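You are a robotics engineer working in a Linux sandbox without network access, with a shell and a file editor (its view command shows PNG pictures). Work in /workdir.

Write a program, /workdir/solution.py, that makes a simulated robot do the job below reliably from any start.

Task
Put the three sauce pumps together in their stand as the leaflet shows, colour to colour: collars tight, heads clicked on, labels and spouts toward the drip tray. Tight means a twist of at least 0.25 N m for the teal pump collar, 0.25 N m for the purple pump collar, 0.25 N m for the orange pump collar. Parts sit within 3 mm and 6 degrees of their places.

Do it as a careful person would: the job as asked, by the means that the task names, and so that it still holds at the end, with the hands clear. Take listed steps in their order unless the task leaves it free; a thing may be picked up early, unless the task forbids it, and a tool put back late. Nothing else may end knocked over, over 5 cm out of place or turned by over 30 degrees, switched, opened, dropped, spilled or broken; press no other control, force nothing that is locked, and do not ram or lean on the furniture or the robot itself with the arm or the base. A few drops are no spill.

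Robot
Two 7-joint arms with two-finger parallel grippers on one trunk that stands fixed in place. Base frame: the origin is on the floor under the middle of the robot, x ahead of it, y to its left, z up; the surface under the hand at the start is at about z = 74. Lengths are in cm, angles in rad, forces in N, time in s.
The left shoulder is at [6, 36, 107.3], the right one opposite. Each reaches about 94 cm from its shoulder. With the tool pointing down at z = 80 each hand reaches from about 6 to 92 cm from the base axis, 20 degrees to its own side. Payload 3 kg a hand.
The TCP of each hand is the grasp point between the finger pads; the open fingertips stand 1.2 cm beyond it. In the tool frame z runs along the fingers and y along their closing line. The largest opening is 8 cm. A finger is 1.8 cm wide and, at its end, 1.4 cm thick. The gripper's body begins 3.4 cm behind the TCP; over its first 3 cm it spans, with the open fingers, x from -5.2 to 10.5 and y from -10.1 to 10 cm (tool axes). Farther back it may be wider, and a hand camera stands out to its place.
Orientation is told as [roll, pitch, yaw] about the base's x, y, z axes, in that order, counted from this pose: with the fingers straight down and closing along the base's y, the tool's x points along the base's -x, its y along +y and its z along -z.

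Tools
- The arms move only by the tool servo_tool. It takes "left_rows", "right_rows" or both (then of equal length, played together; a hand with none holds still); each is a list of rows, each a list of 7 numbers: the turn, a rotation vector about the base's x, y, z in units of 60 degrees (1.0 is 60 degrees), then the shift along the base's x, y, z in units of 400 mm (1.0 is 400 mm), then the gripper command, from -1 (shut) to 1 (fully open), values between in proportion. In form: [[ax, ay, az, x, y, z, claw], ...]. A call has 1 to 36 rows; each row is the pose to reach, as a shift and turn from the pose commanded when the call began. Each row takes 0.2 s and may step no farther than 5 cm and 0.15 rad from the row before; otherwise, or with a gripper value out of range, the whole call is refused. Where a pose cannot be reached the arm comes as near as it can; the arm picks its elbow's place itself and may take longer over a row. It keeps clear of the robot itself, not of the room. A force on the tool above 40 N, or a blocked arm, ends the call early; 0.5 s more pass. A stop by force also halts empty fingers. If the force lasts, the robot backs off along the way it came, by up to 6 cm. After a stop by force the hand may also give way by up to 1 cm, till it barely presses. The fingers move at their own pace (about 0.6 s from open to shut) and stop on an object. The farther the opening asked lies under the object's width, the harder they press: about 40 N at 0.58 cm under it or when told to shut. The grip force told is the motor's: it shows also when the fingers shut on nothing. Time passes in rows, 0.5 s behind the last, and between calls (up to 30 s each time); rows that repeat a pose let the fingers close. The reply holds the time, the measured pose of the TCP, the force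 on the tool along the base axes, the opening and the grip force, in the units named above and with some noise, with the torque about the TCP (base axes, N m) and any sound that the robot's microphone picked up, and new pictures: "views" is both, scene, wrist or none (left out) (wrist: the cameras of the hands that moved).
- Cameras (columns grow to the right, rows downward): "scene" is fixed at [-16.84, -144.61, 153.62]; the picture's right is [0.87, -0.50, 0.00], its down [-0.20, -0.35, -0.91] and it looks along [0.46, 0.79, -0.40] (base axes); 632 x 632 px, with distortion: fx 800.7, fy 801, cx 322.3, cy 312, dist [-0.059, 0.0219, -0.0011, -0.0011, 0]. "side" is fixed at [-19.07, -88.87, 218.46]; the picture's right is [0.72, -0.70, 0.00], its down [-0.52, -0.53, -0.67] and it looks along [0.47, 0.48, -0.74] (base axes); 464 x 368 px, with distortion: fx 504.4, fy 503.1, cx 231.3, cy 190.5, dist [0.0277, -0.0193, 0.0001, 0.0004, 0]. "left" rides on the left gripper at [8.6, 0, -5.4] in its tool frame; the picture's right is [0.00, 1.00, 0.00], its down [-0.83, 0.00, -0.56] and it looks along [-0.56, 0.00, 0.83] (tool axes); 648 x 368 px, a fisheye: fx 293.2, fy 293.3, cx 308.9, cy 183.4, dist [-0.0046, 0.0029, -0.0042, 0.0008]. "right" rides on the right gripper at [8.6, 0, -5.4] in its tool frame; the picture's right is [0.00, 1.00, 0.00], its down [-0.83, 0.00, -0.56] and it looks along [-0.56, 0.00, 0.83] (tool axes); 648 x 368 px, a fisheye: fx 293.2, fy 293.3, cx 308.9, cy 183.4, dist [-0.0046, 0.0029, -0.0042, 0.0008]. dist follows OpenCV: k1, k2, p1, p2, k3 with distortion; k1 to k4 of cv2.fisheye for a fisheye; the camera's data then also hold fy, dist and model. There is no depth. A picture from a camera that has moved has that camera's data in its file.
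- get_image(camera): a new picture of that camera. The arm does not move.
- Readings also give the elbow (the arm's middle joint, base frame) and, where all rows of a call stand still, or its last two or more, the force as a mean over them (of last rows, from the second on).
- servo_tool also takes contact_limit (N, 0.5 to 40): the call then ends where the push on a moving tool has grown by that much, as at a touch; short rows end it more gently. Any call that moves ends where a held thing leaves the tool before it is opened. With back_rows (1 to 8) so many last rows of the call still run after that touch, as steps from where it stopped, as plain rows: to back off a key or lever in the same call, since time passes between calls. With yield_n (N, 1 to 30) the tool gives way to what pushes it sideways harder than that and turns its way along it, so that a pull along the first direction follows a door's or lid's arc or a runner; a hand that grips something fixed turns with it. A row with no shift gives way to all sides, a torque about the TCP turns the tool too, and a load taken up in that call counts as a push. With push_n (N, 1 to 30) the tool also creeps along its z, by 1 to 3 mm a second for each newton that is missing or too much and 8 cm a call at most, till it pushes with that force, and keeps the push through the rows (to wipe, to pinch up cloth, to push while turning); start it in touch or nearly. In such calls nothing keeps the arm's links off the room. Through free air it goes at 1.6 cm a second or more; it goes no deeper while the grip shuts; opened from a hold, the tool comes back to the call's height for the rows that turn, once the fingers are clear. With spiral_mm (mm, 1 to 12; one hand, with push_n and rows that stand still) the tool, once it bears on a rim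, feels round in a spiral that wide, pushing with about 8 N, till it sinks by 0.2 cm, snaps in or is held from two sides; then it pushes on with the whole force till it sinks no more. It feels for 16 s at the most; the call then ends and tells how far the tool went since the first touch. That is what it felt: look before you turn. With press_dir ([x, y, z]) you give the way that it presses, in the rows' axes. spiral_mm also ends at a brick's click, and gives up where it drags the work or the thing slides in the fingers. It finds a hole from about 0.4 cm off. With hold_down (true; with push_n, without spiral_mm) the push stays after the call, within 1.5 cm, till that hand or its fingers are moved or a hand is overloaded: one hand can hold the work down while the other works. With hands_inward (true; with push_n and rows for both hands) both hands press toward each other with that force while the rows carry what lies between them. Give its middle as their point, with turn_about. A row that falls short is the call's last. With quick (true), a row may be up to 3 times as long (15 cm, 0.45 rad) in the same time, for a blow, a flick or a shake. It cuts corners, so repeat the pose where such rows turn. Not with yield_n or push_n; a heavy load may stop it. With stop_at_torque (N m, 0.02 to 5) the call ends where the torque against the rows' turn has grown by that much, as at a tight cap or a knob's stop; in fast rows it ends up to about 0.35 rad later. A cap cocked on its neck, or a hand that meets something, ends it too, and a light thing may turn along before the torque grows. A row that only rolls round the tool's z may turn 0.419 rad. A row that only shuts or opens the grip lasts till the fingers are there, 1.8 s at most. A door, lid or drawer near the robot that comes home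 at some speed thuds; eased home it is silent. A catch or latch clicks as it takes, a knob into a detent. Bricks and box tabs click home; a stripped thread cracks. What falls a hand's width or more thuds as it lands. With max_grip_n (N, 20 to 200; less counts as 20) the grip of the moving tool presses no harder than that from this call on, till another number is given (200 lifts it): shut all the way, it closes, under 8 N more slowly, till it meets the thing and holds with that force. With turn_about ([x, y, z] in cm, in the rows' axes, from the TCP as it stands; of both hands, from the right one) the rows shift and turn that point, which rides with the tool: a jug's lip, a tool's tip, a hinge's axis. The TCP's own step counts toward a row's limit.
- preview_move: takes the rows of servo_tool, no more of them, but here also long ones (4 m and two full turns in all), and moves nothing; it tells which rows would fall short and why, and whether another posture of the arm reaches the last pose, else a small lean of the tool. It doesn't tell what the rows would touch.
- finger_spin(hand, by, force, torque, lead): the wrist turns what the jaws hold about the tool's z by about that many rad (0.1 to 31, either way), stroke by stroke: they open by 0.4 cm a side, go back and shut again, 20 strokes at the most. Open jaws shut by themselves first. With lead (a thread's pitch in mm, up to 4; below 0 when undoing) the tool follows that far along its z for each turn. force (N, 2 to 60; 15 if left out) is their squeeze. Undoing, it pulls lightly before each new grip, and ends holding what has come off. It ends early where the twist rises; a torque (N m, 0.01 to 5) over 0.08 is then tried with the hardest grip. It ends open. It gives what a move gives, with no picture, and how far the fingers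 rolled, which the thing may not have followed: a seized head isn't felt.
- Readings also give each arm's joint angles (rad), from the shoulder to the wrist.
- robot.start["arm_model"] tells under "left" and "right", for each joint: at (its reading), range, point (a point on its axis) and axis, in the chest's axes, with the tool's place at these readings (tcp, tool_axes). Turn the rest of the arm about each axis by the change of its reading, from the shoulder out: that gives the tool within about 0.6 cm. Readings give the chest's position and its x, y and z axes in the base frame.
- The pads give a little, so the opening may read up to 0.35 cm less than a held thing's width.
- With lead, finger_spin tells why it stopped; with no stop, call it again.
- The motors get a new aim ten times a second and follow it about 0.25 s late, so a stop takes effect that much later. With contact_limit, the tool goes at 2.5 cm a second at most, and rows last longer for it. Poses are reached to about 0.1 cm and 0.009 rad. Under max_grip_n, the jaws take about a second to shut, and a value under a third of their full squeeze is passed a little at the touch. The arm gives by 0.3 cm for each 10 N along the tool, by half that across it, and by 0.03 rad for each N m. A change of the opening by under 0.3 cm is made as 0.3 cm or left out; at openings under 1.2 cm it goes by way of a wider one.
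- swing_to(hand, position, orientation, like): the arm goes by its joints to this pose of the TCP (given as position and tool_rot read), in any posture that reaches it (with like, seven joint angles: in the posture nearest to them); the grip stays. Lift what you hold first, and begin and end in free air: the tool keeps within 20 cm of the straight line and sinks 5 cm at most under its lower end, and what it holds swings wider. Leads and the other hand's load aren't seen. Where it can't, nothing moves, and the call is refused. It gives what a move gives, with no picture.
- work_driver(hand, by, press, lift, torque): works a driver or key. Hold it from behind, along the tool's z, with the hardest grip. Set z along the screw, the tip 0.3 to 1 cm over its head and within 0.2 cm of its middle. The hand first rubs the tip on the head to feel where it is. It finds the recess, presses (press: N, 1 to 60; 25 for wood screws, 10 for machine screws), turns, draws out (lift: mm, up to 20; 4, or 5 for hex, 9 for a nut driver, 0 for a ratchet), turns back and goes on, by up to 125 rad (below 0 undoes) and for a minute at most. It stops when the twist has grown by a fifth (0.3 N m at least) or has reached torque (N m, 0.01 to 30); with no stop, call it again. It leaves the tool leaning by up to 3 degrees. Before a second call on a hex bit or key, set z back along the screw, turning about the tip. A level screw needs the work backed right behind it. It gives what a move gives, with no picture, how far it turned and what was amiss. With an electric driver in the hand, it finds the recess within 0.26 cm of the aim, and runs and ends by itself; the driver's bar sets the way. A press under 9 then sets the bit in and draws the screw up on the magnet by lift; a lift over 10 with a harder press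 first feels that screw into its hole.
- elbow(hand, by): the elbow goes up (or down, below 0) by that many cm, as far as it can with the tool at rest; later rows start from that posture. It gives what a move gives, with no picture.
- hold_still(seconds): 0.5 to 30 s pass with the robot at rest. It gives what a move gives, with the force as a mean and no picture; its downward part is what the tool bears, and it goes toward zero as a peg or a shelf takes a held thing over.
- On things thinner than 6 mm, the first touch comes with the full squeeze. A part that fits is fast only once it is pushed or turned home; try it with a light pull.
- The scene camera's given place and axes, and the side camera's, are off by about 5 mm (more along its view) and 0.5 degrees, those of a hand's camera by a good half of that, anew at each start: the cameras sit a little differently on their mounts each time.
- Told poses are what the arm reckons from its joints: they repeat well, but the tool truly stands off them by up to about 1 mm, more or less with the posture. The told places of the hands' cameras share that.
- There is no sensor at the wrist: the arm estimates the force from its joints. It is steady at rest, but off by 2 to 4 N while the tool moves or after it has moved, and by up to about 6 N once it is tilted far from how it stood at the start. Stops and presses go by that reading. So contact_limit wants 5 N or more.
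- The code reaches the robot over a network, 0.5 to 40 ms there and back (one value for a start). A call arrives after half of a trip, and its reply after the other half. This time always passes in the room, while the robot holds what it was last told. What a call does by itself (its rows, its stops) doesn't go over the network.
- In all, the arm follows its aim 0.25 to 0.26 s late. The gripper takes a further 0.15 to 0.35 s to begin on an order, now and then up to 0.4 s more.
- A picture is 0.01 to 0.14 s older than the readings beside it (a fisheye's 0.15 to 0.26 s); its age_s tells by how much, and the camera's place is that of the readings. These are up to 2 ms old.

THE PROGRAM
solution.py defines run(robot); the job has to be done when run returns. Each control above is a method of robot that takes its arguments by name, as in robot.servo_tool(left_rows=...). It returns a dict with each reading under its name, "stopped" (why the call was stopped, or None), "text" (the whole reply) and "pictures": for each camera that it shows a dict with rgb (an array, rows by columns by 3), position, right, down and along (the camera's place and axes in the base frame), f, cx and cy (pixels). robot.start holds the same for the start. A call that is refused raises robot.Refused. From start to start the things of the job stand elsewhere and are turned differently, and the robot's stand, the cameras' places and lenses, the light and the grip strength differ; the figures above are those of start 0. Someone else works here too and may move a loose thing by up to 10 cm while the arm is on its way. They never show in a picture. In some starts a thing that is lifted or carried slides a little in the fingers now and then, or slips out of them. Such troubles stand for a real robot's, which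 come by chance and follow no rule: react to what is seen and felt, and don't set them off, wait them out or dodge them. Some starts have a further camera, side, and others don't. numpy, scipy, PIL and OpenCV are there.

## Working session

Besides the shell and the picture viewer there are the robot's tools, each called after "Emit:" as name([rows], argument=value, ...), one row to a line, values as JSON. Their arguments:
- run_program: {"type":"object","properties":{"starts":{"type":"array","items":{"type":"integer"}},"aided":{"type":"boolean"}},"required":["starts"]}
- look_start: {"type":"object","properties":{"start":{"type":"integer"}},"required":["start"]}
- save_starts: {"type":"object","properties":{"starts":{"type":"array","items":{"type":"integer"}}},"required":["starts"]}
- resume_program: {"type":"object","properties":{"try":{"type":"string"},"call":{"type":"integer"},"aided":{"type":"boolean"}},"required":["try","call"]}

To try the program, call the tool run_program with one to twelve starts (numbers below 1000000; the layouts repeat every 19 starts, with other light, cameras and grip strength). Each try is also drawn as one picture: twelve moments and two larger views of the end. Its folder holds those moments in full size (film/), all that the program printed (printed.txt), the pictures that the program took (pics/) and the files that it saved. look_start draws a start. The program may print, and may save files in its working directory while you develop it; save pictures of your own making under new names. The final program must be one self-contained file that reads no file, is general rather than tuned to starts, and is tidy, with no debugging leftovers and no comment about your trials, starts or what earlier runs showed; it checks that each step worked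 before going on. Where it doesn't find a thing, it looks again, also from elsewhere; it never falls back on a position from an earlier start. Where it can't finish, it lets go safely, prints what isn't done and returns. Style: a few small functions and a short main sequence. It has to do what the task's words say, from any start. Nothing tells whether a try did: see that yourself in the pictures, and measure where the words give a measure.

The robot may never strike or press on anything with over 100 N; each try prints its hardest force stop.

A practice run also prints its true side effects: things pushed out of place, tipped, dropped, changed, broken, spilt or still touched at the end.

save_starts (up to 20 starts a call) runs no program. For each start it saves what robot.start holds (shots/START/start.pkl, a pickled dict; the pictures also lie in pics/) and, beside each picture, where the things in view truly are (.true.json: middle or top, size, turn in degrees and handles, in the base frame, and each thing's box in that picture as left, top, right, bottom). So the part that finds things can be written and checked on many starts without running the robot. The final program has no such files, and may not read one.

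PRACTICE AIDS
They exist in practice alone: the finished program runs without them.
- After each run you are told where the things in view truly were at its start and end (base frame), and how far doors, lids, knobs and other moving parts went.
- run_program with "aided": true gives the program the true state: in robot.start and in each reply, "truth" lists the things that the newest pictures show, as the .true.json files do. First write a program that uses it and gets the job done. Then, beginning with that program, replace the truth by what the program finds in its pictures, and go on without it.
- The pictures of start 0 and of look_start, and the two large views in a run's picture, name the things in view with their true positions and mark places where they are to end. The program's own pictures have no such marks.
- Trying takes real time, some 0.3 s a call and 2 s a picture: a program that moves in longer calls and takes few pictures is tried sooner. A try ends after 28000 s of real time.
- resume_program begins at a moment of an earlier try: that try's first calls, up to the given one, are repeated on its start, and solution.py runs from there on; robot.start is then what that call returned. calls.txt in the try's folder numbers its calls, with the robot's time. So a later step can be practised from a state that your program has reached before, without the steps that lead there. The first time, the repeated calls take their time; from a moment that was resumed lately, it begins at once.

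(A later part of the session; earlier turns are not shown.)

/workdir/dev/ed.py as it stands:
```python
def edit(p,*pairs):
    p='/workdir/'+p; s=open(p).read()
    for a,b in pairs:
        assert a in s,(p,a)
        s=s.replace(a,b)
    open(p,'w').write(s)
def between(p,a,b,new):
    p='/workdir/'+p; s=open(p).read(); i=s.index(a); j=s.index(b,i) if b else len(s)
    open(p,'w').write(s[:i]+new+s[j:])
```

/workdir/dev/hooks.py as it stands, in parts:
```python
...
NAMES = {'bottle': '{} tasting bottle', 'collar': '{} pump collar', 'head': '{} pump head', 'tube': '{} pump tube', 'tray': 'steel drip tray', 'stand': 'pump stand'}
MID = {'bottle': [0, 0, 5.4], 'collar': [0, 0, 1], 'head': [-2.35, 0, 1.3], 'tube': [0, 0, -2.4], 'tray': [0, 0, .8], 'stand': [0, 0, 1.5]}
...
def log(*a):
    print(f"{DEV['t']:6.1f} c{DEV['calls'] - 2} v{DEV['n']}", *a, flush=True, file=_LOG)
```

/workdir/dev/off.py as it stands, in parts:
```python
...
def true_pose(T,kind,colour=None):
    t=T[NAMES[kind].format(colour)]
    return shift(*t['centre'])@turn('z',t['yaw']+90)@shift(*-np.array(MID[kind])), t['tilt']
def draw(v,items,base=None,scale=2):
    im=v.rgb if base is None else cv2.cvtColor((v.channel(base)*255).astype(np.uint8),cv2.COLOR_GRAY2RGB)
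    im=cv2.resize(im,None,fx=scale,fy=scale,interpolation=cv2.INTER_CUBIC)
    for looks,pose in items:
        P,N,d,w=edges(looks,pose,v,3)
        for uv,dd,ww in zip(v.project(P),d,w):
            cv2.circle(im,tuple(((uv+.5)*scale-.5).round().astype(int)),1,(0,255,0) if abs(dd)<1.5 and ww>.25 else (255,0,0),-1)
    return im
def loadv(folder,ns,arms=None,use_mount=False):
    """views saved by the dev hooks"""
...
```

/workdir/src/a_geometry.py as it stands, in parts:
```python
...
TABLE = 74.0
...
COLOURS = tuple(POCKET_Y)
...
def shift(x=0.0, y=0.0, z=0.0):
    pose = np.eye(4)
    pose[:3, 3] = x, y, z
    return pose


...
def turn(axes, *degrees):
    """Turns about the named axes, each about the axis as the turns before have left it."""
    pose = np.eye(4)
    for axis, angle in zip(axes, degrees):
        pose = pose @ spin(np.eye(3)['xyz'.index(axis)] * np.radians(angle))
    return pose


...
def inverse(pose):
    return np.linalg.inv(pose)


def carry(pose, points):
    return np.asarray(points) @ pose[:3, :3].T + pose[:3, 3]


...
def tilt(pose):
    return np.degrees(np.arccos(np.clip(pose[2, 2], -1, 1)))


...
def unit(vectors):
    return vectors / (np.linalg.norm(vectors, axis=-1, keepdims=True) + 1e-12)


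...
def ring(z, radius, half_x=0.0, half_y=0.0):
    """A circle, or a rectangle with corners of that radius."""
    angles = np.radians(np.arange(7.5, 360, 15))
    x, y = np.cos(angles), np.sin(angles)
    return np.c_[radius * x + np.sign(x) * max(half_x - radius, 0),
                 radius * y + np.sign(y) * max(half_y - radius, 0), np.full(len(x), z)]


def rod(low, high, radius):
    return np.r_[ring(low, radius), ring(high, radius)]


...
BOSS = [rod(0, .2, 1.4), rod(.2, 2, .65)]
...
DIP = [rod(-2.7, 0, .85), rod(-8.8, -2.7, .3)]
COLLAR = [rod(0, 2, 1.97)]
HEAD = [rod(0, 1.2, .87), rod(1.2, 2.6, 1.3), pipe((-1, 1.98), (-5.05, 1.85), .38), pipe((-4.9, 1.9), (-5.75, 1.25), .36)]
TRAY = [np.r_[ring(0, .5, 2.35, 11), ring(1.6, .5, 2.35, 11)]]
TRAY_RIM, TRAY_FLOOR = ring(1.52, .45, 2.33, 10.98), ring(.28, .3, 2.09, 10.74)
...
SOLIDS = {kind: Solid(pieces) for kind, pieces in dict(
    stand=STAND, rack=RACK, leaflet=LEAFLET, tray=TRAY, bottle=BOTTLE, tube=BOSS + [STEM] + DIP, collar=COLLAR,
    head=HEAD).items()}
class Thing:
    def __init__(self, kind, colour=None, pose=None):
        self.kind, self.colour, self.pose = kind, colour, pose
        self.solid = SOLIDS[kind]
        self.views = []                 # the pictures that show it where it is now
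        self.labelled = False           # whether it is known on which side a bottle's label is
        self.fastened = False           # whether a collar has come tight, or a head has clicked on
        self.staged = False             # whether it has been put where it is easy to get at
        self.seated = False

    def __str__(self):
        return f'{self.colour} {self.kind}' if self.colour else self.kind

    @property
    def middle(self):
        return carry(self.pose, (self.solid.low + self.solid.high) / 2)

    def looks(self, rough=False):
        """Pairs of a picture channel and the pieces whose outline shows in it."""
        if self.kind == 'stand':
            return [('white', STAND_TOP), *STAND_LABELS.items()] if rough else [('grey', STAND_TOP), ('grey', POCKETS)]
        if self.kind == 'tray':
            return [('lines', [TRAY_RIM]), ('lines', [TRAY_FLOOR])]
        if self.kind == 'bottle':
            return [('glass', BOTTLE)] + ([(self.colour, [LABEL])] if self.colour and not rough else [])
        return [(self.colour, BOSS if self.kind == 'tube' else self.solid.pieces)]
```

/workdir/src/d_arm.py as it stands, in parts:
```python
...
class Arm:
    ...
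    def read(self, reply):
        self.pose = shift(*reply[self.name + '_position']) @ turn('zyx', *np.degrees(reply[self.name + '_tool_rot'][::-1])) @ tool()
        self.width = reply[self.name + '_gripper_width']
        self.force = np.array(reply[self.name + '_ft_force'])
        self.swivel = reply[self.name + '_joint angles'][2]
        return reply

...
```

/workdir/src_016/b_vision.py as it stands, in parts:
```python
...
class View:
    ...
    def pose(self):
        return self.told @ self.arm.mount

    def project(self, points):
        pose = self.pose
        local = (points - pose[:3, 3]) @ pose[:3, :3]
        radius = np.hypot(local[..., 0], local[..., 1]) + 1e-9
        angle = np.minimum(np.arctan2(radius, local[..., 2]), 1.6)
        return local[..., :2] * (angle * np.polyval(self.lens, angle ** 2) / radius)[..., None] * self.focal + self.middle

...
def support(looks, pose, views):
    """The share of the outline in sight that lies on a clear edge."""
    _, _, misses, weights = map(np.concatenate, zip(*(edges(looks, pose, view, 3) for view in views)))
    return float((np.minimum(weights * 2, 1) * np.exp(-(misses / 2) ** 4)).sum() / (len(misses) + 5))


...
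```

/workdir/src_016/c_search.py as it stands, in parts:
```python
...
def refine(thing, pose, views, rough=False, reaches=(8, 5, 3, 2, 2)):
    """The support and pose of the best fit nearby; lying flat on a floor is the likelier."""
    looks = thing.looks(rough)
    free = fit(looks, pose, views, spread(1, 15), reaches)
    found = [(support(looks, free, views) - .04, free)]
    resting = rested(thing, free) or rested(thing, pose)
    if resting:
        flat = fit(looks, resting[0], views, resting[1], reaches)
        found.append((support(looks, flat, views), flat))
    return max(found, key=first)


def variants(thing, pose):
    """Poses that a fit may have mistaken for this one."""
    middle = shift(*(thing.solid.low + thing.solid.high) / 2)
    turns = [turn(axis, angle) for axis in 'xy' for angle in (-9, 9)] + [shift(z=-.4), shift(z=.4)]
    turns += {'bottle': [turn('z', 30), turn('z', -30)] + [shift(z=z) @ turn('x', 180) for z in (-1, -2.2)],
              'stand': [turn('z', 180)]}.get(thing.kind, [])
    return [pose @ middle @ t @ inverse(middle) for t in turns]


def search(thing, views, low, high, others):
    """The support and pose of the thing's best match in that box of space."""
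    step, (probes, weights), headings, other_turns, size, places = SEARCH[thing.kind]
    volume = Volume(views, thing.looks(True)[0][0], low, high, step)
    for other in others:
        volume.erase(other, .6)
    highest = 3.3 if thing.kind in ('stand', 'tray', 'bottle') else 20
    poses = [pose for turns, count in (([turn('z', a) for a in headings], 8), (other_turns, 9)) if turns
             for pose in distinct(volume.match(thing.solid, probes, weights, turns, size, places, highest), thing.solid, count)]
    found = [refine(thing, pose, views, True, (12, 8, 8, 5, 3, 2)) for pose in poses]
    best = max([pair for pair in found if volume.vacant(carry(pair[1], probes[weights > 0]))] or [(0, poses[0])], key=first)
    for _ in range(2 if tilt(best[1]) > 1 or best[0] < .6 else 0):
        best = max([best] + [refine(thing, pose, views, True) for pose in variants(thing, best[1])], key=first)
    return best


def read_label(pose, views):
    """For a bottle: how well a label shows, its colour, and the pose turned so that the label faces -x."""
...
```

Emit:
run_program(starts=[72,75,66,81], aided=true)

```text
start 72: the program ran to its end; ended at 833 s after 405 calls; force stops 0; side effects: drip tray was dropped, not set down; pump bottle teal was dropped, not set down; pump bottle orange was dropped, not set down; pump bottle purple was dropped, not set down; picture: runs/019_start72/film.png
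truly, at the start (base frame, cm): teal tasting bottle middle [68.8, 37.4, 80.6], turned 120.0 degrees; teal pump tube middle [77.8, -31.8, 82.8], turned 90.0 degrees; purple tasting bottle middle [76.5, 27.5, 80.6], turned -162.0 degrees; purple pump tube middle [77.8, -16.2, 82.8], turned 90.0 degrees; orange tasting bottle middle [71.1, 46.9, 80.6], turned -135.0 degrees; orange pump tube middle [77.8, -24.0, 82.8], turned 90.0 degrees; steel drip tray middle [54.8, 37.5, 76.0], turned 103.0 degrees; teal pump collar middle [65.7, -22.2, 76.2], turned -65.0 degrees; teal pump head middle [60.7, -13.2, 76.5], turned -84.0 degrees; purple pump collar middle [69.8, -31.8, 76.2], turned 90.0 degrees; purple pump head middle [59.6, -20.3, 76.5], turned -176.0 degrees; orange pump collar middle [69.2, -13.0, 76.2], turned -99.0 degrees; orange pump head middle [61.6, -37.3, 76.5], turned -33.0 degrees; pump stand middle [67.0, 6.0, 75.5], turned -90.0 degrees; grey bottle board middle [67.3, 36.0, 74.6], turned -90.0 degrees; grey parts board middle [67.3, -24.0, 79.6], turned -90.0 degrees
truly, at the end (base frame, cm): teal tasting bottle middle [69.7, 27.8, 80.6], turned -171.0 degrees; teal pump tube middle [74.5, -22.0, 76.3], turned 7.0 degrees; purple tasting bottle middle [80.0, 14.5, 76.6], turned 105.0 degrees; purple pump tube middle [77.8, -16.2, 82.8], turned 91.0 degrees; orange tasting bottle middle [71.1, 41.9, 80.6], turned -130.0 degrees; orange pump tube middle [61.2, -21.5, 76.3], turned -161.0 degrees; steel drip tray middle [54.9, 35.6, 76.0], turned 102.0 degrees; teal pump collar middle [65.6, -22.0, 76.2], turned -92.0 degrees; teal pump head middle [60.7, -13.1, 76.2], turned -85.0 degrees; purple pump collar middle [69.7, -28.3, 76.2], turned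 99.0 degrees; purple pump head middle [56.6, -20.1, 76.5], turned -26.0 degrees; orange pump collar middle [67.7, -5.6, 78.0], turned 107.0 degrees; orange pump head middle [64.2, -18.4, 76.7], turned -62.0 degrees; grey bottle board middle [67.3, 36.0, 74.6], turned -90.0 degrees; checked tea towel middle [96.2, 45.8, 75.9], its own corners [[96.2, 32.9, 74.2], [100.8, 41.3, 74.1], [87.5, 56.8, 75.0], [94.2, 49.4, 77.7]], 21% lying open; pump stand middle [67.0, 6.0, 75.5], turned -90.0 degrees
the purple head is not where it was
no way

start 75: the program ran to its end; ended at 788 s after 392 calls; force stops 0; side effects: pump bottle orange was dropped, not set down; pump bottle purple was dropped, not set down; pump bottle teal was dropped, not set down; drip tray was dropped, not set down; picture: runs/019_start75/film.png
truly, at the start (base frame, cm): teal tasting bottle middle [79.4, 33.3, 80.6], turned 146.0 degrees; teal pump tube middle [77.8, -31.8, 82.8], turned 90.0 degrees; purple tasting bottle middle [65.1, 26.2, 80.6], turned -117.0 degrees; purple pump tube middle [77.8, -16.2, 82.8], turned 90.0 degrees; orange tasting bottle middle [79.3, 42.6, 80.6], turned 177.0 degrees; orange pump tube middle [77.8, -24.0, 82.8], turned 90.0 degrees; steel drip tray middle [57.4, 38.6, 76.0], turned 86.0 degrees; teal pump collar middle [69.8, -24.0, 76.2], turned 90.0 degrees; teal pump head middle [58.9, -16.2, 76.5], turned -90.0 degrees; purple pump collar middle [69.8, -31.8, 76.2], turned 90.0 degrees; purple pump head middle [58.9, -24.0, 76.5], turned -90.0 degrees; orange pump collar middle [68.5, -14.6, 76.2], turned 162.0 degrees; orange pump head middle [58.9, -31.8, 76.5], turned -90.0 degrees; grey parts board middle [67.3, -24.0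, 79.6], turned -90.0 degrees; grey bottle board middle [68.0, 34.8, 74.6], turned -91.0 degrees; pump stand middle [67.0, 6.0, 75.5], turned -90.0 degrees
truly, at the end (base frame, cm): teal tasting bottle middle [78.8, 32.2, 80.6], turned 153.0 degrees; teal pump tube middle [73.2, -1.3, 78.0], turned 152.0 degrees; purple tasting bottle middle [66.8, 28.8, 77.8], turned 100.0 degrees; purple pump tube middle [77.9, -16.1, 82.8], turned 89.0 degrees; orange tasting bottle middle [80.4, 12.3, 76.6], turned -78.0 degrees; orange pump tube middle [37.7, -11.8, 75.1], turned -123.0 degrees; steel drip tray middle [58.4, 33.2, 76.0], turned 86.0 degrees; teal pump collar middle [69.6, -1.3, 77.0], turned -131.0 degrees; teal pump head middle [58.4, -17.8, 76.1], turned -2.0 degrees; purple pump collar middle [73.8, -14.5, 77.2], turned -113.0 degrees; purple pump head middle [59.2, -23.7, 76.5], turned -89.0 degrees; orange pump collar middle [68.6, -14.5, 76.2], turned 162.0 degrees; orange pump head middle [62.1, -19.0, 77.3], turned -88.0 degrees; pump leaflet middle [95.4, 3.0, 87.3], turned -90.0 degrees; pump stand middle [67.0, 6.0, 75.5], turned -90.0 degrees; grey bottle board middle [68.0, 34.8, 74.6], turned -91.0 degrees
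no way
no way

start 66: the program ran to its end; ended at 858 s after 414 calls; force stops 0; side effects: pump bottle orange was dropped, not set down; pump bottle teal was dropped, not set down; drip tray was dropped, not set down; pump bottle purple was dropped, not set down; picture: runs/019_start66/film.png
truly, at the start (base frame, cm): teal tasting bottle middle [72.3, 32.4, 80.6], turned -116.0 degrees; teal pump tube middle [77.9, -32.4, 82.8], turned 90.0 degrees; purple tasting bottle middle [67.2, 46.3, 80.6], turned 81.0 degrees; purple pump tube middle [77.8, -16.8, 82.8], turned 90.0 degrees; orange tasting bottle middle [76.9, 44.6, 80.6], turned -179.0 degrees; orange pump tube middle [77.9, -24.6, 82.8], turned 90.0 degrees; steel drip tray middle [55.5, 34.9, 76.0], turned -117.0 degrees; teal pump collar middle [67.5, -28.7, 76.2], turned -122.0 degrees; teal pump head middle [63.6, -11.8, 75.3], turned 87.0 degrees; purple pump collar middle [71.2, -35.0, 76.2], turned -102.0 degrees; purple pump head middle [59.0, -24.7, 76.5], turned -90.0 degrees; orange pump collar middle [69.8, -16.9, 76.2], turned 90.0 degrees; orange pump head middle [59.0, -32.5, 76.5], turned -90.0 degrees; grey parts board middle [67.4, -24.7, 79.6], turned -90.0 degrees; pump stand middle [67.0, 6.0, 75.5], turned -90.0 degrees; grey bottle board middle [67.3, 36.0, 74.6], turned -90.0 degrees
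truly, at the end (base frame, cm): teal tasting bottle middle [70.2, 19.8, 79.4], turned -90.0 degrees; teal pump tube middle [79.9, -7.8, 75.4], turned 143.0 degrees; purple tasting bottle middle [68.4, 28.9, 80.6], turned 7.0 degrees; purple pump tube middle [71.6, 4.6, 77.3], turned -152.0 degrees; orange tasting bottle middle [79.7, 20.8, 77.3], turned -131.0 degrees; orange pump tube middle [66.1, -12.1, 75.9], turned 130.0 degrees; steel drip tray middle [56.5, 30.9, 76.0], turned -115.0 degrees; teal pump collar middle [64.8, -18.3, 76.2], turned -2.0 degrees; teal pump head middle [67.1, -5.3, 77.2], turned 97.0 degrees; purple pump collar middle [70.6, -15.0, 76.2], turned -94.0 degrees; purple pump head middle [58.7, -24.8, 76.2], turned -89.0 degrees; orange pump collar middle [74.5, -19.4, 76.2], turned 93.0 degrees; orange pump head middle [61.6, -22.6, 76.2], turned -114.0 degrees; grey bottle board middle [67.3, 36.0, 74.6], turned -90.0 degrees; pump stand middle [67.0, 6.0, 75.5], turned -90.0 degrees; pump leaflet middle [94.3, 7.3, 87.3], turned -92.0 degrees
the orange collar is not where it was
the orange collar is not where it was
right arm: row 1 steps farther than a row can; nothing moved
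no way
no way

start 81: the program ran to its end; ended at 832 s after 410 calls; force stops 0; side effects: pump bottle orange was dropped, not set down; pump bottle teal was dropped, not set down; drip tray was dropped, not set down; pump bottle purple was dropped, not set down; picture: runs/019_start81/film.png
truly, at the start (base frame, cm): teal tasting bottle middle [79.2, 29.3, 80.6], turned 157.0 degrees; teal pump tube middle [77.8, -41.8, 82.8], turned 90.0 degrees; purple tasting bottle middle [65.8, 18.8, 80.6], turned -163.0 degrees; purple pump tube middle [77.8, -26.2, 82.8], turned 90.0 degrees; orange tasting bottle middle [76.0, 17.2, 80.6], turned 174.0 degrees; orange pump tube middle [77.8, -34.0, 82.8], turned 90.0 degrees; steel drip tray middle [58.2, 30.5, 76.0], turned 88.0 degrees; teal pump collar middle [69.8, -34.0, 76.2], turned 90.0 degrees; teal pump head middle [58.9, -26.2, 76.5], turned -90.0 degrees; purple pump collar middle [68.0, -43.7, 76.2], turned 176.0 degrees; purple pump head middle [59.5, -34.0, 76.5], turned 116.0 degrees; orange pump collar middle [66.6, -22.1, 76.2], turned -166.0 degrees; orange pump head middle [70.3, -27.8, 76.5], turned 87.0 degrees; grey bottle board middle [67.3, 26.0, 74.6], turned -90.0 degrees; pump stand middle [67.0, -4.0, 75.5], turned -90.0 degrees; grey parts board middle [67.3, -34.0, 79.6], turned -90.0 degrees
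truly, at the end (base frame, cm): teal tasting bottle middle [78.3, 27.2, 80.6], turned 164.0 degrees; teal pump tube middle [77.8, -41.6, 84.6], turned 106.0 degrees; purple tasting bottle middle [66.2, 18.6, 80.6], turned -164.0 degrees; purple pump tube middle [73.6, -10.4, 77.8], turned 72.0 degrees; orange tasting bottle middle [62.9, -4.8, 77.9], turned 0.0 degrees; orange pump tube middle [70.9, -14.4, 77.3], turned -161.0 degrees; steel drip tray middle [57.6, 16.1, 76.0], turned 87.0 degrees; teal pump collar middle [69.9, -31.8, 76.2], turned 90.0 degrees; teal pump head middle [59.0, -26.0, 76.5], turned -90.0 degrees; purple pump collar middle [68.3, -39.2, 76.2], turned 179.0 degrees; purple pump head middle [60.4, -32.2, 76.1], turned -159.0 degrees; orange pump collar middle [68.5, -23.0, 76.2], turned 164.0 degrees; orange pump head middle [70.4, -28.0, 76.5], turned 84.0 degrees; pump stand middle [67.0, -4.0, 75.5], turned -90.0 degrees; pump leaflet middle [94.8, -8.4, 87.3], turned -90.0 degrees; grey parts board middle [67.3, -34.0, 79.6], turned -90.0 degrees
```

```bash
cd /workdir; for s in 72 75 66 81; do echo == $s; grep -E "DROPPED|NEAR|FOUND|TROUBLE" runs/019_start$s/log.txt | cut -d' ' -f2- | sed -E 's/^ *[0-9.]* *c[0-9]+ v[0-9]+ //; s/ +/ /g' | awk '/DROPPED/{printf "\n%s",$0;next}{printf " | %s",$0}' | sed -E 's/DROPPED //; s/NEAR [a-z ]*//; s/FOUND ([0-9.]+) \[[^]]*\] yaw [-0-9.]+/\1/; s/yaw [-0-9.]+ truetilt [0-9]+//' | cut -c1-190; echo; done
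```

```text
== 72

orange tube [ 76.74 -21.52 99.15] | [62.6, -20.8, 76.2] -154.0 83 32 35 | 0.65 tilt 86.1 ERR [ 0.05 -0.06 0.18] 
purple tube [ 77.85 -16.19 95.76] | [77.8, -16.2, 82.8] 91.0 0 43 46 | 0.78 tilt 0.0 ERR [ 0.01 -0.05 0. ] 
teal tube [ 77.41 -29.06 99.08] | [74.5, -22.0, 76.3] 7.0 83 54 57 | 0.6 tilt 81.2 ERR [ 0.08 -0.07 -0.06] 
orange collar [ 69.24 -13. 90.23] | [67.7, -5.6, 78.0] 107.0 180 65 68 | 0.81 tilt 1.1 ERR [-0.05 -0.1 0.05] 
purple collar [ 69.84 -31.89 90.19] | [69.7, -28.3, 76.2] 99.0 0 76 79 | 0.87 tilt 0.0 ERR [-0.01 -0.04 0. ] 
teal collar [ 65.76 -22.28 86.67] | [65.6, -22.0, 76.2] -92.0 180 87 90 | 0.9 tilt 0.0 ERR [ 0.05 -0.01 0. ] 
orange head [ 63.87 -22.95 94. ] | [64.2, -18.4, 76.7] -62.0 4 98 101 | 0.8 tilt 4.6 ERR [ 0.04 -0.04 0.02]  | TROUBLE the purple head is not where it was | TROUBLE no way
teal head [ 60.72 -13.31 90.41] | [60.7, -13.1, 76.2] -85.0 11 119 122 | 0.91 tilt 10.5 ERR [-0.02 -0.06 -0.02] 
tray [54.65 37.4 89.95] | [54.9, 35.6, 76.0] 102.0 0 130 133 | 0.69 tilt 0.0 ERR [-0.08 -0.1 -0. ] 
teal bottle [69.1 31.06 98.08] | [69.7, 27.8, 80.6] -171.0 0 141 144 | 0.79 tilt 0.0 ERR [-0.1 -0.03 -0. ] 
purple bottle [75.87 25.54 98.15] | [80.0, 14.5, 76.6] 105.0 90 152 155 | 0.53 tilt 90.0 ERR [-0.08 -0.06 -0.04] 
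orange bottle [70.94 43.71 98.14] | [71.1, 41.9, 80.6] -130.0 0 163 166 | 0.82 tilt 0.0 ERR [-0.1 -0.16 -0. ] 

== 75

orange tube [ 76.99 -21.3 99.15] | [37.7, -11.8, 75.1] -123.0 83 36 39 | 0.49 tilt 105.9 ERR [-2.15 4.8 1.34] 
purple tube [ 77.85 -16.19 95.87] | [77.9, -16.1, 82.8] 89.0 0 47 50 | 0.8 tilt 0.0 ERR [ 0.04 -0.08 0. ] 
teal tube [ 74.44 -11.42 99.14] | [73.2, -1.3, 78.0] 152.0 82 58 61 | 0.75 tilt 82.5 ERR [ 0.12 -0.08 0.13] 
orange collar [ 68.47 -14.68 86.65] | [68.6, -14.5, 76.2] 162.0 0 69 72 | 0.94 tilt 0.0 ERR [ 0.05 -0.09 0. ] 
purple collar [ 69.99 -11.45 93.66] | [73.8, -14.5, 77.2] -113.0 90 80 83 | 0.67 tilt 90.5 ERR [ 0.05 -0.03 0.11] 
teal collar [ 69.92 -10.27 93.77] | [69.6, -1.3, 77.0] -131.0 140 91 94 | 0.79 tilt 40.9 ERR [ 0.15 -0.12 0.13] 
orange head [ 61.44 -23.81 94.04] | [62.1, -19.0, 77.3] -88.0 15 102 105 | 0.88 tilt 15.2 ERR [ 0.03 -0.01 -0.01] 
purple head [ 58.93 -24.03 86.98] | [59.2, -23.7, 76.5] -89.0 0 113 116 | 0.95 tilt 0.0 ERR [ 0.01 -0.03 0. ]  | TROUBLE no way | TROUBLE no way
tray [57.37 38.61 93.47] | [58.4, 33.2, 76.0] 86.0 0 124 127 | 0.73 tilt 0.0 ERR [0.05 0.01 0. ] 
teal bottle [79.42 33.43 98.1 ] | [78.8, 32.2, 80.6] 153.0 0 135 138 | 0.8 tilt 0.0 ERR [-0.01 0.04 -0. ] 
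purple bottle [65.06 26.29 98.08] | [66.8, 28.8, 77.8] 77.0 90 146 149 | 0.8 tilt 90.0 ERR [ 0.04 0.09 -0.04] 
orange bottle [75.1 21.8 98.14] | [80.4, 12.3, 76.6] -78.0 90 157 160 | 0.88 tilt 90.0 ERR [ 0.02 0.04 -0.05] 

== 66

orange tube [ 74.35 -15.01 99.03] | [66.1, -12.1, 75.9] 130.0 75 32 35 | 0.41 tilt 103.8 ERR [-2.37 -4.79 1.55] 
purple tube [74.39 -6.71 99.13] | [71.6, 4.6, 77.3] -152.0 89 43 46 | 0.41 tilt 91.7 ERR [-0.08 5.29 0.22] 
teal tube [ 74.96 -14.87 99.13] | [79.9, -7.8, 75.4] 143.0 91 54 57 | 0.59 tilt 93.2 ERR [-0. -0.13 0.22]  | TROUBLE the orange collar is not where it was | TROUBLE the orange collar is not 
purple collar [ 70.9 -23.5 93.76] | [70.6, -15.0, 76.2] -94.0 0 78 81 | 0.82 tilt 0.0 ERR [ 0.02 -0.06 0. ]  | TROUBLE right arm: row 1 steps farther than a row can; nothing moved
teal collar [ 64.27 -23.28 93.7 ] | [64.8, -18.3, 76.2] -2.0 180 96 99 | 0.93 tilt 0.0 ERR [ 0.07 -0.1 0. ] 
orange head [ 61.34 -24.44 93.98] | [61.6, -22.6, 76.2] -114.0 11 107 110 | 0.83 tilt 11.5 ERR [-0.03 -0.03 -0.01]  | TROUBLE no way | TROUBLE no way
teal head [64.33 -9.4 93.98] | [67.1, -5.3, 77.2] 97.0 8 118 121 | 0.78 tilt 9.0 ERR [ 0. -0.04 -0.02] 
tray [55.34 34.93 93.52] | [56.5, 30.9, 76.0] -115.0 0 129 132 | 0.72 tilt 0.0 ERR [-0.13 -0.03 0. ] 
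teal bottle [71.87 29.41 98.14] | [70.7, 20.1, 79.1] -90.0 58 140 143 | 0.72 tilt 59.2 ERR [-0.02 -0.03 -0.09] 
orange bottle [75.02 32.03 98.17] | [79.7, 20.8, 77.3] -131.0 97 151 154 | 0.64 tilt 96.2 ERR [-0.08 0.06 -0.23] 
purple bottle [68.2 31.72 98.01] | [68.4, 28.9, 80.6] 7.0 0 162 165 | 0.73 tilt 0.0 ERR [-0. -0.03 -0. ] 

== 81

orange tube [ 74.81 -25.94 99.06] | [70.9, -14.4, 77.3] -161.0 89 32 35 | 0.31 tilt 31.7 ERR [-3. -8.3 4.62] 
purple tube [ 76.11 -21.31 99.12] | [73.6, -10.4, 77.8] 72.0 77 43 46 | 0.67 tilt 80.1 ERR [ 0.03 -0.11 0.21] 
teal tube [ 77.84 -41.84 95.87] | [77.8, -41.6, 84.6] 106.0 23 54 57 | 0.75 tilt 22.6 ERR [-0.05 -0.15 0.06] 
orange collar [ 67.15 -20.52 93.76] | [68.5, -23.0, 76.2] 164.0 180 65 68 | 0.93 tilt 0.0 ERR [-0.03 0.02 0. ] 
purple collar [ 67.96 -43.66 93.7 ] | [68.3, -39.2, 76.2] 179.0 0 76 79 | 0.94 tilt 0.0 ERR [-0.02 -0.12 0. ] 
teal collar [ 69.75 -33.99 93.69] | [69.9, -31.8, 76.2] 90.0 0 87 90 | 0.82 tilt 0.0 ERR [-0.04 -0.09 0. ] 
orange head [ 70.18 -27.94 86.88] | [70.5, -28.0, 76.4] 84.0 3 98 101 | 0.77 tilt 3.9 ERR [-0.02 -0.02 0. ] 
purple head [ 59.43 -34.06 87.03] | [60.4, -32.2, 76.1] -159.0 92 109 112 | 0.91 tilt 91.2 ERR [ 0.05 -0.1 0.11] 
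teal head [ 58.99 -26.27 86.98] | [59.0, -26.0, 76.5] -90.0 0 120 123 | 0.96 tilt 0.0 ERR [-0.01 -0.07 -0. ] 
tray [60.07 17.87 93.51] | [58.1, 15.7, 76.0] 84.0 180 131 134 | 0.55 tilt 0.0 ERR [ 0. 0. -0.] 
teal bottle [79.14 29.28 98.18] | [78.3, 27.2, 80.6] 164.0 0 142 145 | 0.72 tilt 0.0 ERR [-0.19 -0.08 -0. ] 
purple bottle [65.73 18.84 94.6 ] | [66.2, 18.6, 80.6] -164.0 0 153 156 | 0.69 tilt 0.0 ERR [-0.07 -0.06 -0. ] 
orange bottle [63.18 7.57 98.15] | [62.9, -4.8, 77.9] 0.0 90 164 167 | 0.65 tilt 90.8 ERR [ 0.01 -0.11 0.02] 
```

```bash
cd /workdir && export OMP_NUM_THREADS=1 OPENBLAS_NUM_THREADS=1 && grep -B3 -A1 "row 1 steps" runs/019_start66/log.txt | cut -c1-250; cat > dev/dropset.py <<'EOF'
exec(open('/workdir/dev/off.py').read())
import re
from PIL import Image
def dropset(kind):
    out=[]
    for r in sorted(glob.glob('/workdir/runs/019_*')):
        for l in open(r+'/log.txt'):
            m=re.search(r'NEAR (\w+)? ?(%s) (\[.*\]) (\S+) (\S+) (\d+) (\d+)'%kind,l)
            if m:
                V,_=loadv(r,range(int(m[6]),int(m[7])+1),use_mount=True)
                out.append(dict(run=r[-2:],colour=m[1],c=np.array(eval(m[3])),yaw=float(m[4]),tilt=float(m[5]),V=V,folder=r,n=int(m[6])))
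    return out
def crop(v,c,half,scale,items=(),base=None):
    im=draw(v,items,base,scale); x,y=(v.project(c[None])[0]*scale).astype(int); h=half*scale
    im=np.pad(im,((h,h),(h,h),(0,0))); return im[y:y+2*h,x:x+2*h]
def sheet(ims,n,path='/tmp/a.png'):
    ims=ims+[ims[0]*0]*(-len(ims)%n); Image.fromarray(np.vstack([np.hstack(ims[i:i+n]) for i in range(0,len(ims),n)])).save(path)
EOF
python - <<'EOF'
exec(open('/workdir/dev/dropset.py').read())
D=[d for d in dropset('tube') if d['tilt']>10]
sheet([crop(d['V'][k],d['c'],100,1) for d in D for k in (0,2)][:21],7)
D=dropset('collar'); print([d['tilt'] for d in D])
sheet([crop(d['V'][k],d['c'],32,2) for k in (0,1,2) for d in D],len(D),'/tmp/b.png')
EOF
```

```text
 439.4 c205 v83    feel -0.01 [ 0.7 -1.7 -1.2] 
 441.0 c206 v83    grip 3.95 [ 0.7 -0.9 -1.3]
 443.2 c207 v83       [right p=[ 68.13 -18.33  94.95] w=2.94 F=[ 0.7 -1.8  0.2]] ['heard: thud', 'stopped in row 9 (right hand): the held thing left the tool; the commanded pose is now the measured one']
 443.2 c207 v83 TROUBLE right arm: row 1 steps farther than a row can; nothing moved
 463.1 c217 v88 scan teal collar 0.93 [ 64.23 -23.29  76.2 ] yaw 4.3 tilt 0.0 ERR [ 0.03 -0.09  0.  ] yaw 0.0 truetilt 180
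[0.0, 180.0, 180.0, 0.0, 180.0, 0.0, 90.0, 140.0, 180.0, 0.0, 0.0]
```

View /tmp/a.png

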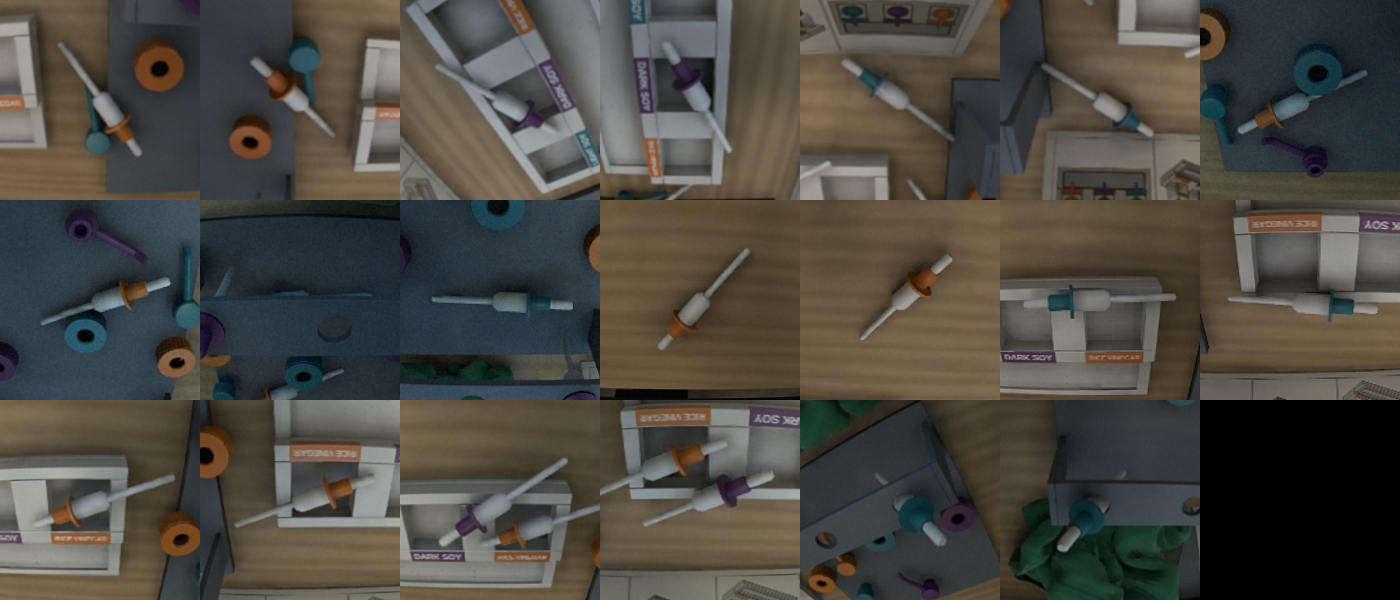

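View /tmp/b.png

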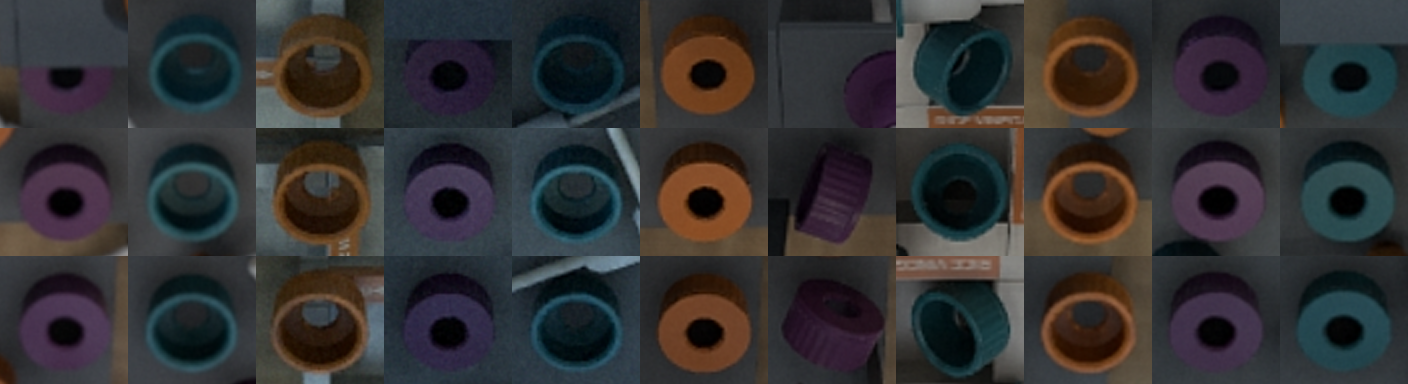

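```bash
cd /workdir && export OMP_NUM_THREADS=1 OPENBLAS_NUM_THREADS=1 && cat > /tmp/e5.py <<'EOF'
exec(open('dev/ed.py').read())
edit('src/a_geometry.py',('''        return [(self.colour, BOSS if self.kind == 'tube' else self.solid.pieces)]''',
'''        if self.kind == 'tube':
            return [(self.colour, BOSS)] + ([('grey', DIP)] if self.toppled else [])
        return [(self.colour, self.solid.pieces)]'''),
('''    def looks(self''','''    @property
    def toppled(self):
        return self.pose is not None and tilt(self.pose) > 55

    def looks(self'''),
("COLLAR = [rod(0, 2, 1.97)]\n","COLLAR = [rod(0, 2, 1.97)]\nCOLLAR_HOLE, COLLAR_MOUTH, OVER = ring(2, .78), ring(0, 1.62), shift(z=2) @ turn('x', 180)\n"))
edit('src/c_search.py',("    looks = thing.looks(rough)\n    free","    looks = Thing(thing.kind, thing.colour, pose).looks(rough)\n    free"),
("""              'stand': [turn('z', 180)]}""","""              'tube': [shift(z=z) @ turn('x', 180) for z in (5.4, 6.6)], 'stand': [turn('z', 180)]}"""),
('''    return best


def read_label''','''    return (best[0], right_way_up(best[1], views)) if thing.kind == 'collar' else best


def right_way_up(pose, views):
    """A collar's pose, turned over if need be: its top has the small hole, and its foot the wide mouth."""
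    def shown(pose):
        return sum(support([('grey', [rim])], pose, [view]) for rim, side in ((COLLAR_HOLE, 1), (COLLAR_MOUTH, -1))
                   for view in views if side * unit(carry(inverse(pose), view.pose[:3, 3]))[2] > .35)
    return max(pose, pose @ OVER, key=shown)


def read_label'''))
EOF
python /tmp/e5.py; cat > dev/t13.py <<'EOF'
exec(open('/workdir/dev/dropset.py').read())
def shown(pose,views):
    return sum(support([('grey', [rim])], pose, [view]) for rim, side in ((COLLAR_HOLE, 1), (COLLAR_MOUTH, -1))
                   for view in views if side * unit(carry(inverse(pose), view.pose[:3, 3]))[2] > .35)
kind=sys.argv[1]
for d in dropset(kind):
  Vfar,_=loadv(d['folder'],range(d['n']-5,d['n']),use_mount=True)
  out=[]
  for V,r in ((d['V'],4+(SOLIDS[kind].high-SOLIDS[kind].low).max()/2),(Vfar,14)):
    T={}
    for v in V: T.update(v.T)
    others=[]
    for k in ('collar','head','stand'):
        for c in COLOURS:
            if NAMES[k].format(c) in T and (k,c)!=(kind,d['colour']) and T[NAMES[k].format(c)]['tilt']<20: others.append(Thing(k,c,true_pose(T,k,c)[0]))
    th=Thing(kind,d['colour']); c=d['c']; t=time.time()
    s,p=search(th,V,[*c[:2]-r,TABLE],[*c[:2]+r,TABLE+(15 if kind=='tube' else 6)],others)
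    out.append(f"{s:.2f} tilt {tilt(p):.0f}/{d['tilt']:.0f} err {carry(p,MID[kind])-c}"+(f" {shown(p,V):.1f}>{shown(p@OVER,V):.1f}" if kind=='collar' else f' {time.time()-t:.0f}s'))
  print(d['run'],d['colour'],*out,sep=' | ',flush=True)
EOF
python dev/t13.py collar > /tmp/p1.txt & python dev/t13.py tube; wait; cat /tmp/p1.txt
```

```text
66 | orange | 0.28 tilt 36/75 err [ 0.18 -0.62  6.19] 1s | 0.71 tilt 76/75 err [ 0.05 -0.11  0.12] 2s
66 | purple | 0.28 tilt 80/89 err [-4.22  3.26 -0.29] 1s | 0.29 tilt 83/89 err [-4.39  3.11 -0.53] 2s
66 | teal | 0.70 tilt 92/91 err [-0.01 -0.07  0.15] 1s | 0.59 tilt 92/91 err [-0.01 -0.06  0.14] 2s
72 | orange | 0.77 tilt 84/83 err [ 0.03 -0.04  0.14] 1s | 0.69 tilt 84/83 err [ 0.   -0.01  0.14] 2s
72 | purple | 0.78 tilt 0/0 err [ 0.01 -0.05  0.  ] 1s | 0.78 tilt 1/0 err [-0.01 -0.09  0.13] 1s
72 | teal | 0.73 tilt 83/83 err [ 0.04 -0.09  0.07] 1s | 0.35 tilt 27/83 err [-5.91  1.43  6.72] 2s
75 | orange | 0.60 tilt 90/83 err [ 0.03 -0.21  0.46] 1s | 0.77 tilt 85/83 err [-0.07 -0.14  0.14] 2s
75 | purple | 0.80 tilt 0/0 err [ 0.03 -0.08  0.  ] 1s | 0.78 tilt 1/0 err [ 0.01 -0.13  0.15] 2s
75 | teal | 0.76 tilt 83/82 err [ 0.12 -0.07  0.17] 1s | 0.75 tilt 83/82 err [ 0.09 -0.09  0.14] 2s
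81 | orange | 0.24 tilt 94/89 err [-0.03  5.42  0.63] 1s | 0.24 tilt 21/89 err [-3.83 -4.39  5.45] 2s
81 | purple | 0.73 tilt 78/77 err [ 0.01 -0.08  0.12] 2s | 0.79 tilt 78/77 err [-0.01 -0.08  0.17] 2s
81 | teal | 0.75 tilt 23/23 err [-0.07 -0.11  0.06] 1s | 0.67 tilt 21/23 err [-0.04 -0.22  0.07] 2s
66 | purple | 0.82 tilt 0/0 err [ 0.02 -0.05  0.  ] 2.2>0.1 | 0.79 tilt 0/0 err [-0.03 -0.06  0.  ] 2.6>0.2
66 | teal | 0.93 tilt 180/180 err [ 0.08 -0.1   0.  ] 2.7>0.9 | 0.92 tilt 180/180 err [ 0.03 -0.08  0.  ] 3.5>1.1
72 | orange | 0.81 tilt 178/180 err [-0.05 -0.1   0.06] 2.3>0.9 | 0.86 tilt 177/180 err [-0.02 -0.09  0.07] 3.2>0.7
72 | purple | 0.87 tilt 0/0 err [-0.01 -0.04  0.  ] 2.6>0.2 | 0.87 tilt 0/0 err [-0.02 -0.02  0.  ] 3.2>0.2
72 | teal | 0.90 tilt 180/180 err [ 0.05 -0.01  0.  ] 3.1>1.0 | 0.90 tilt 180/180 err [ 0.02 -0.    0.  ] 3.6>1.2
75 | orange | 0.94 tilt 0/0 err [ 0.05 -0.09  0.  ] 2.7>0.0 | 0.94 tilt 0/0 err [ 0.04 -0.07  0.  ] 3.3>0.0
75 | purple | 0.67 tilt 90/90 err [ 0.05 -0.02  0.12] 0.9>0.6 | 0.61 tilt 90/90 err [ 0.11 -0.02  0.11] 1.0>0.6
75 | teal | 0.79 tilt 139/140 err [ 0.15 -0.12  0.13] 1.7>0.6 | 0.68 tilt 165/140 err [ 0.08 -0.11  0.18] 1.8>0.8
81 | orange | 0.93 tilt 180/180 err [-0.03  0.02  0.  ] 2.9>0.9 | 0.94 tilt 180/180 err [-0.02  0.    0.  ] 3.6>1.0
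81 | purple | 0.94 tilt 0/0 err [-0.02 -0.12  0.  ] 2.6>0.0 | 0.92 tilt 0/0 err [-0.03 -0.11  0.  ] 3.2>0.0
81 | teal | 0.82 tilt 0/0 err [-0.04 -0.09  0.  ] 2.5>0.1 | 0.85 tilt 0/0 err [-0.05 -0.08  0.  ] 3.2>0.1
```

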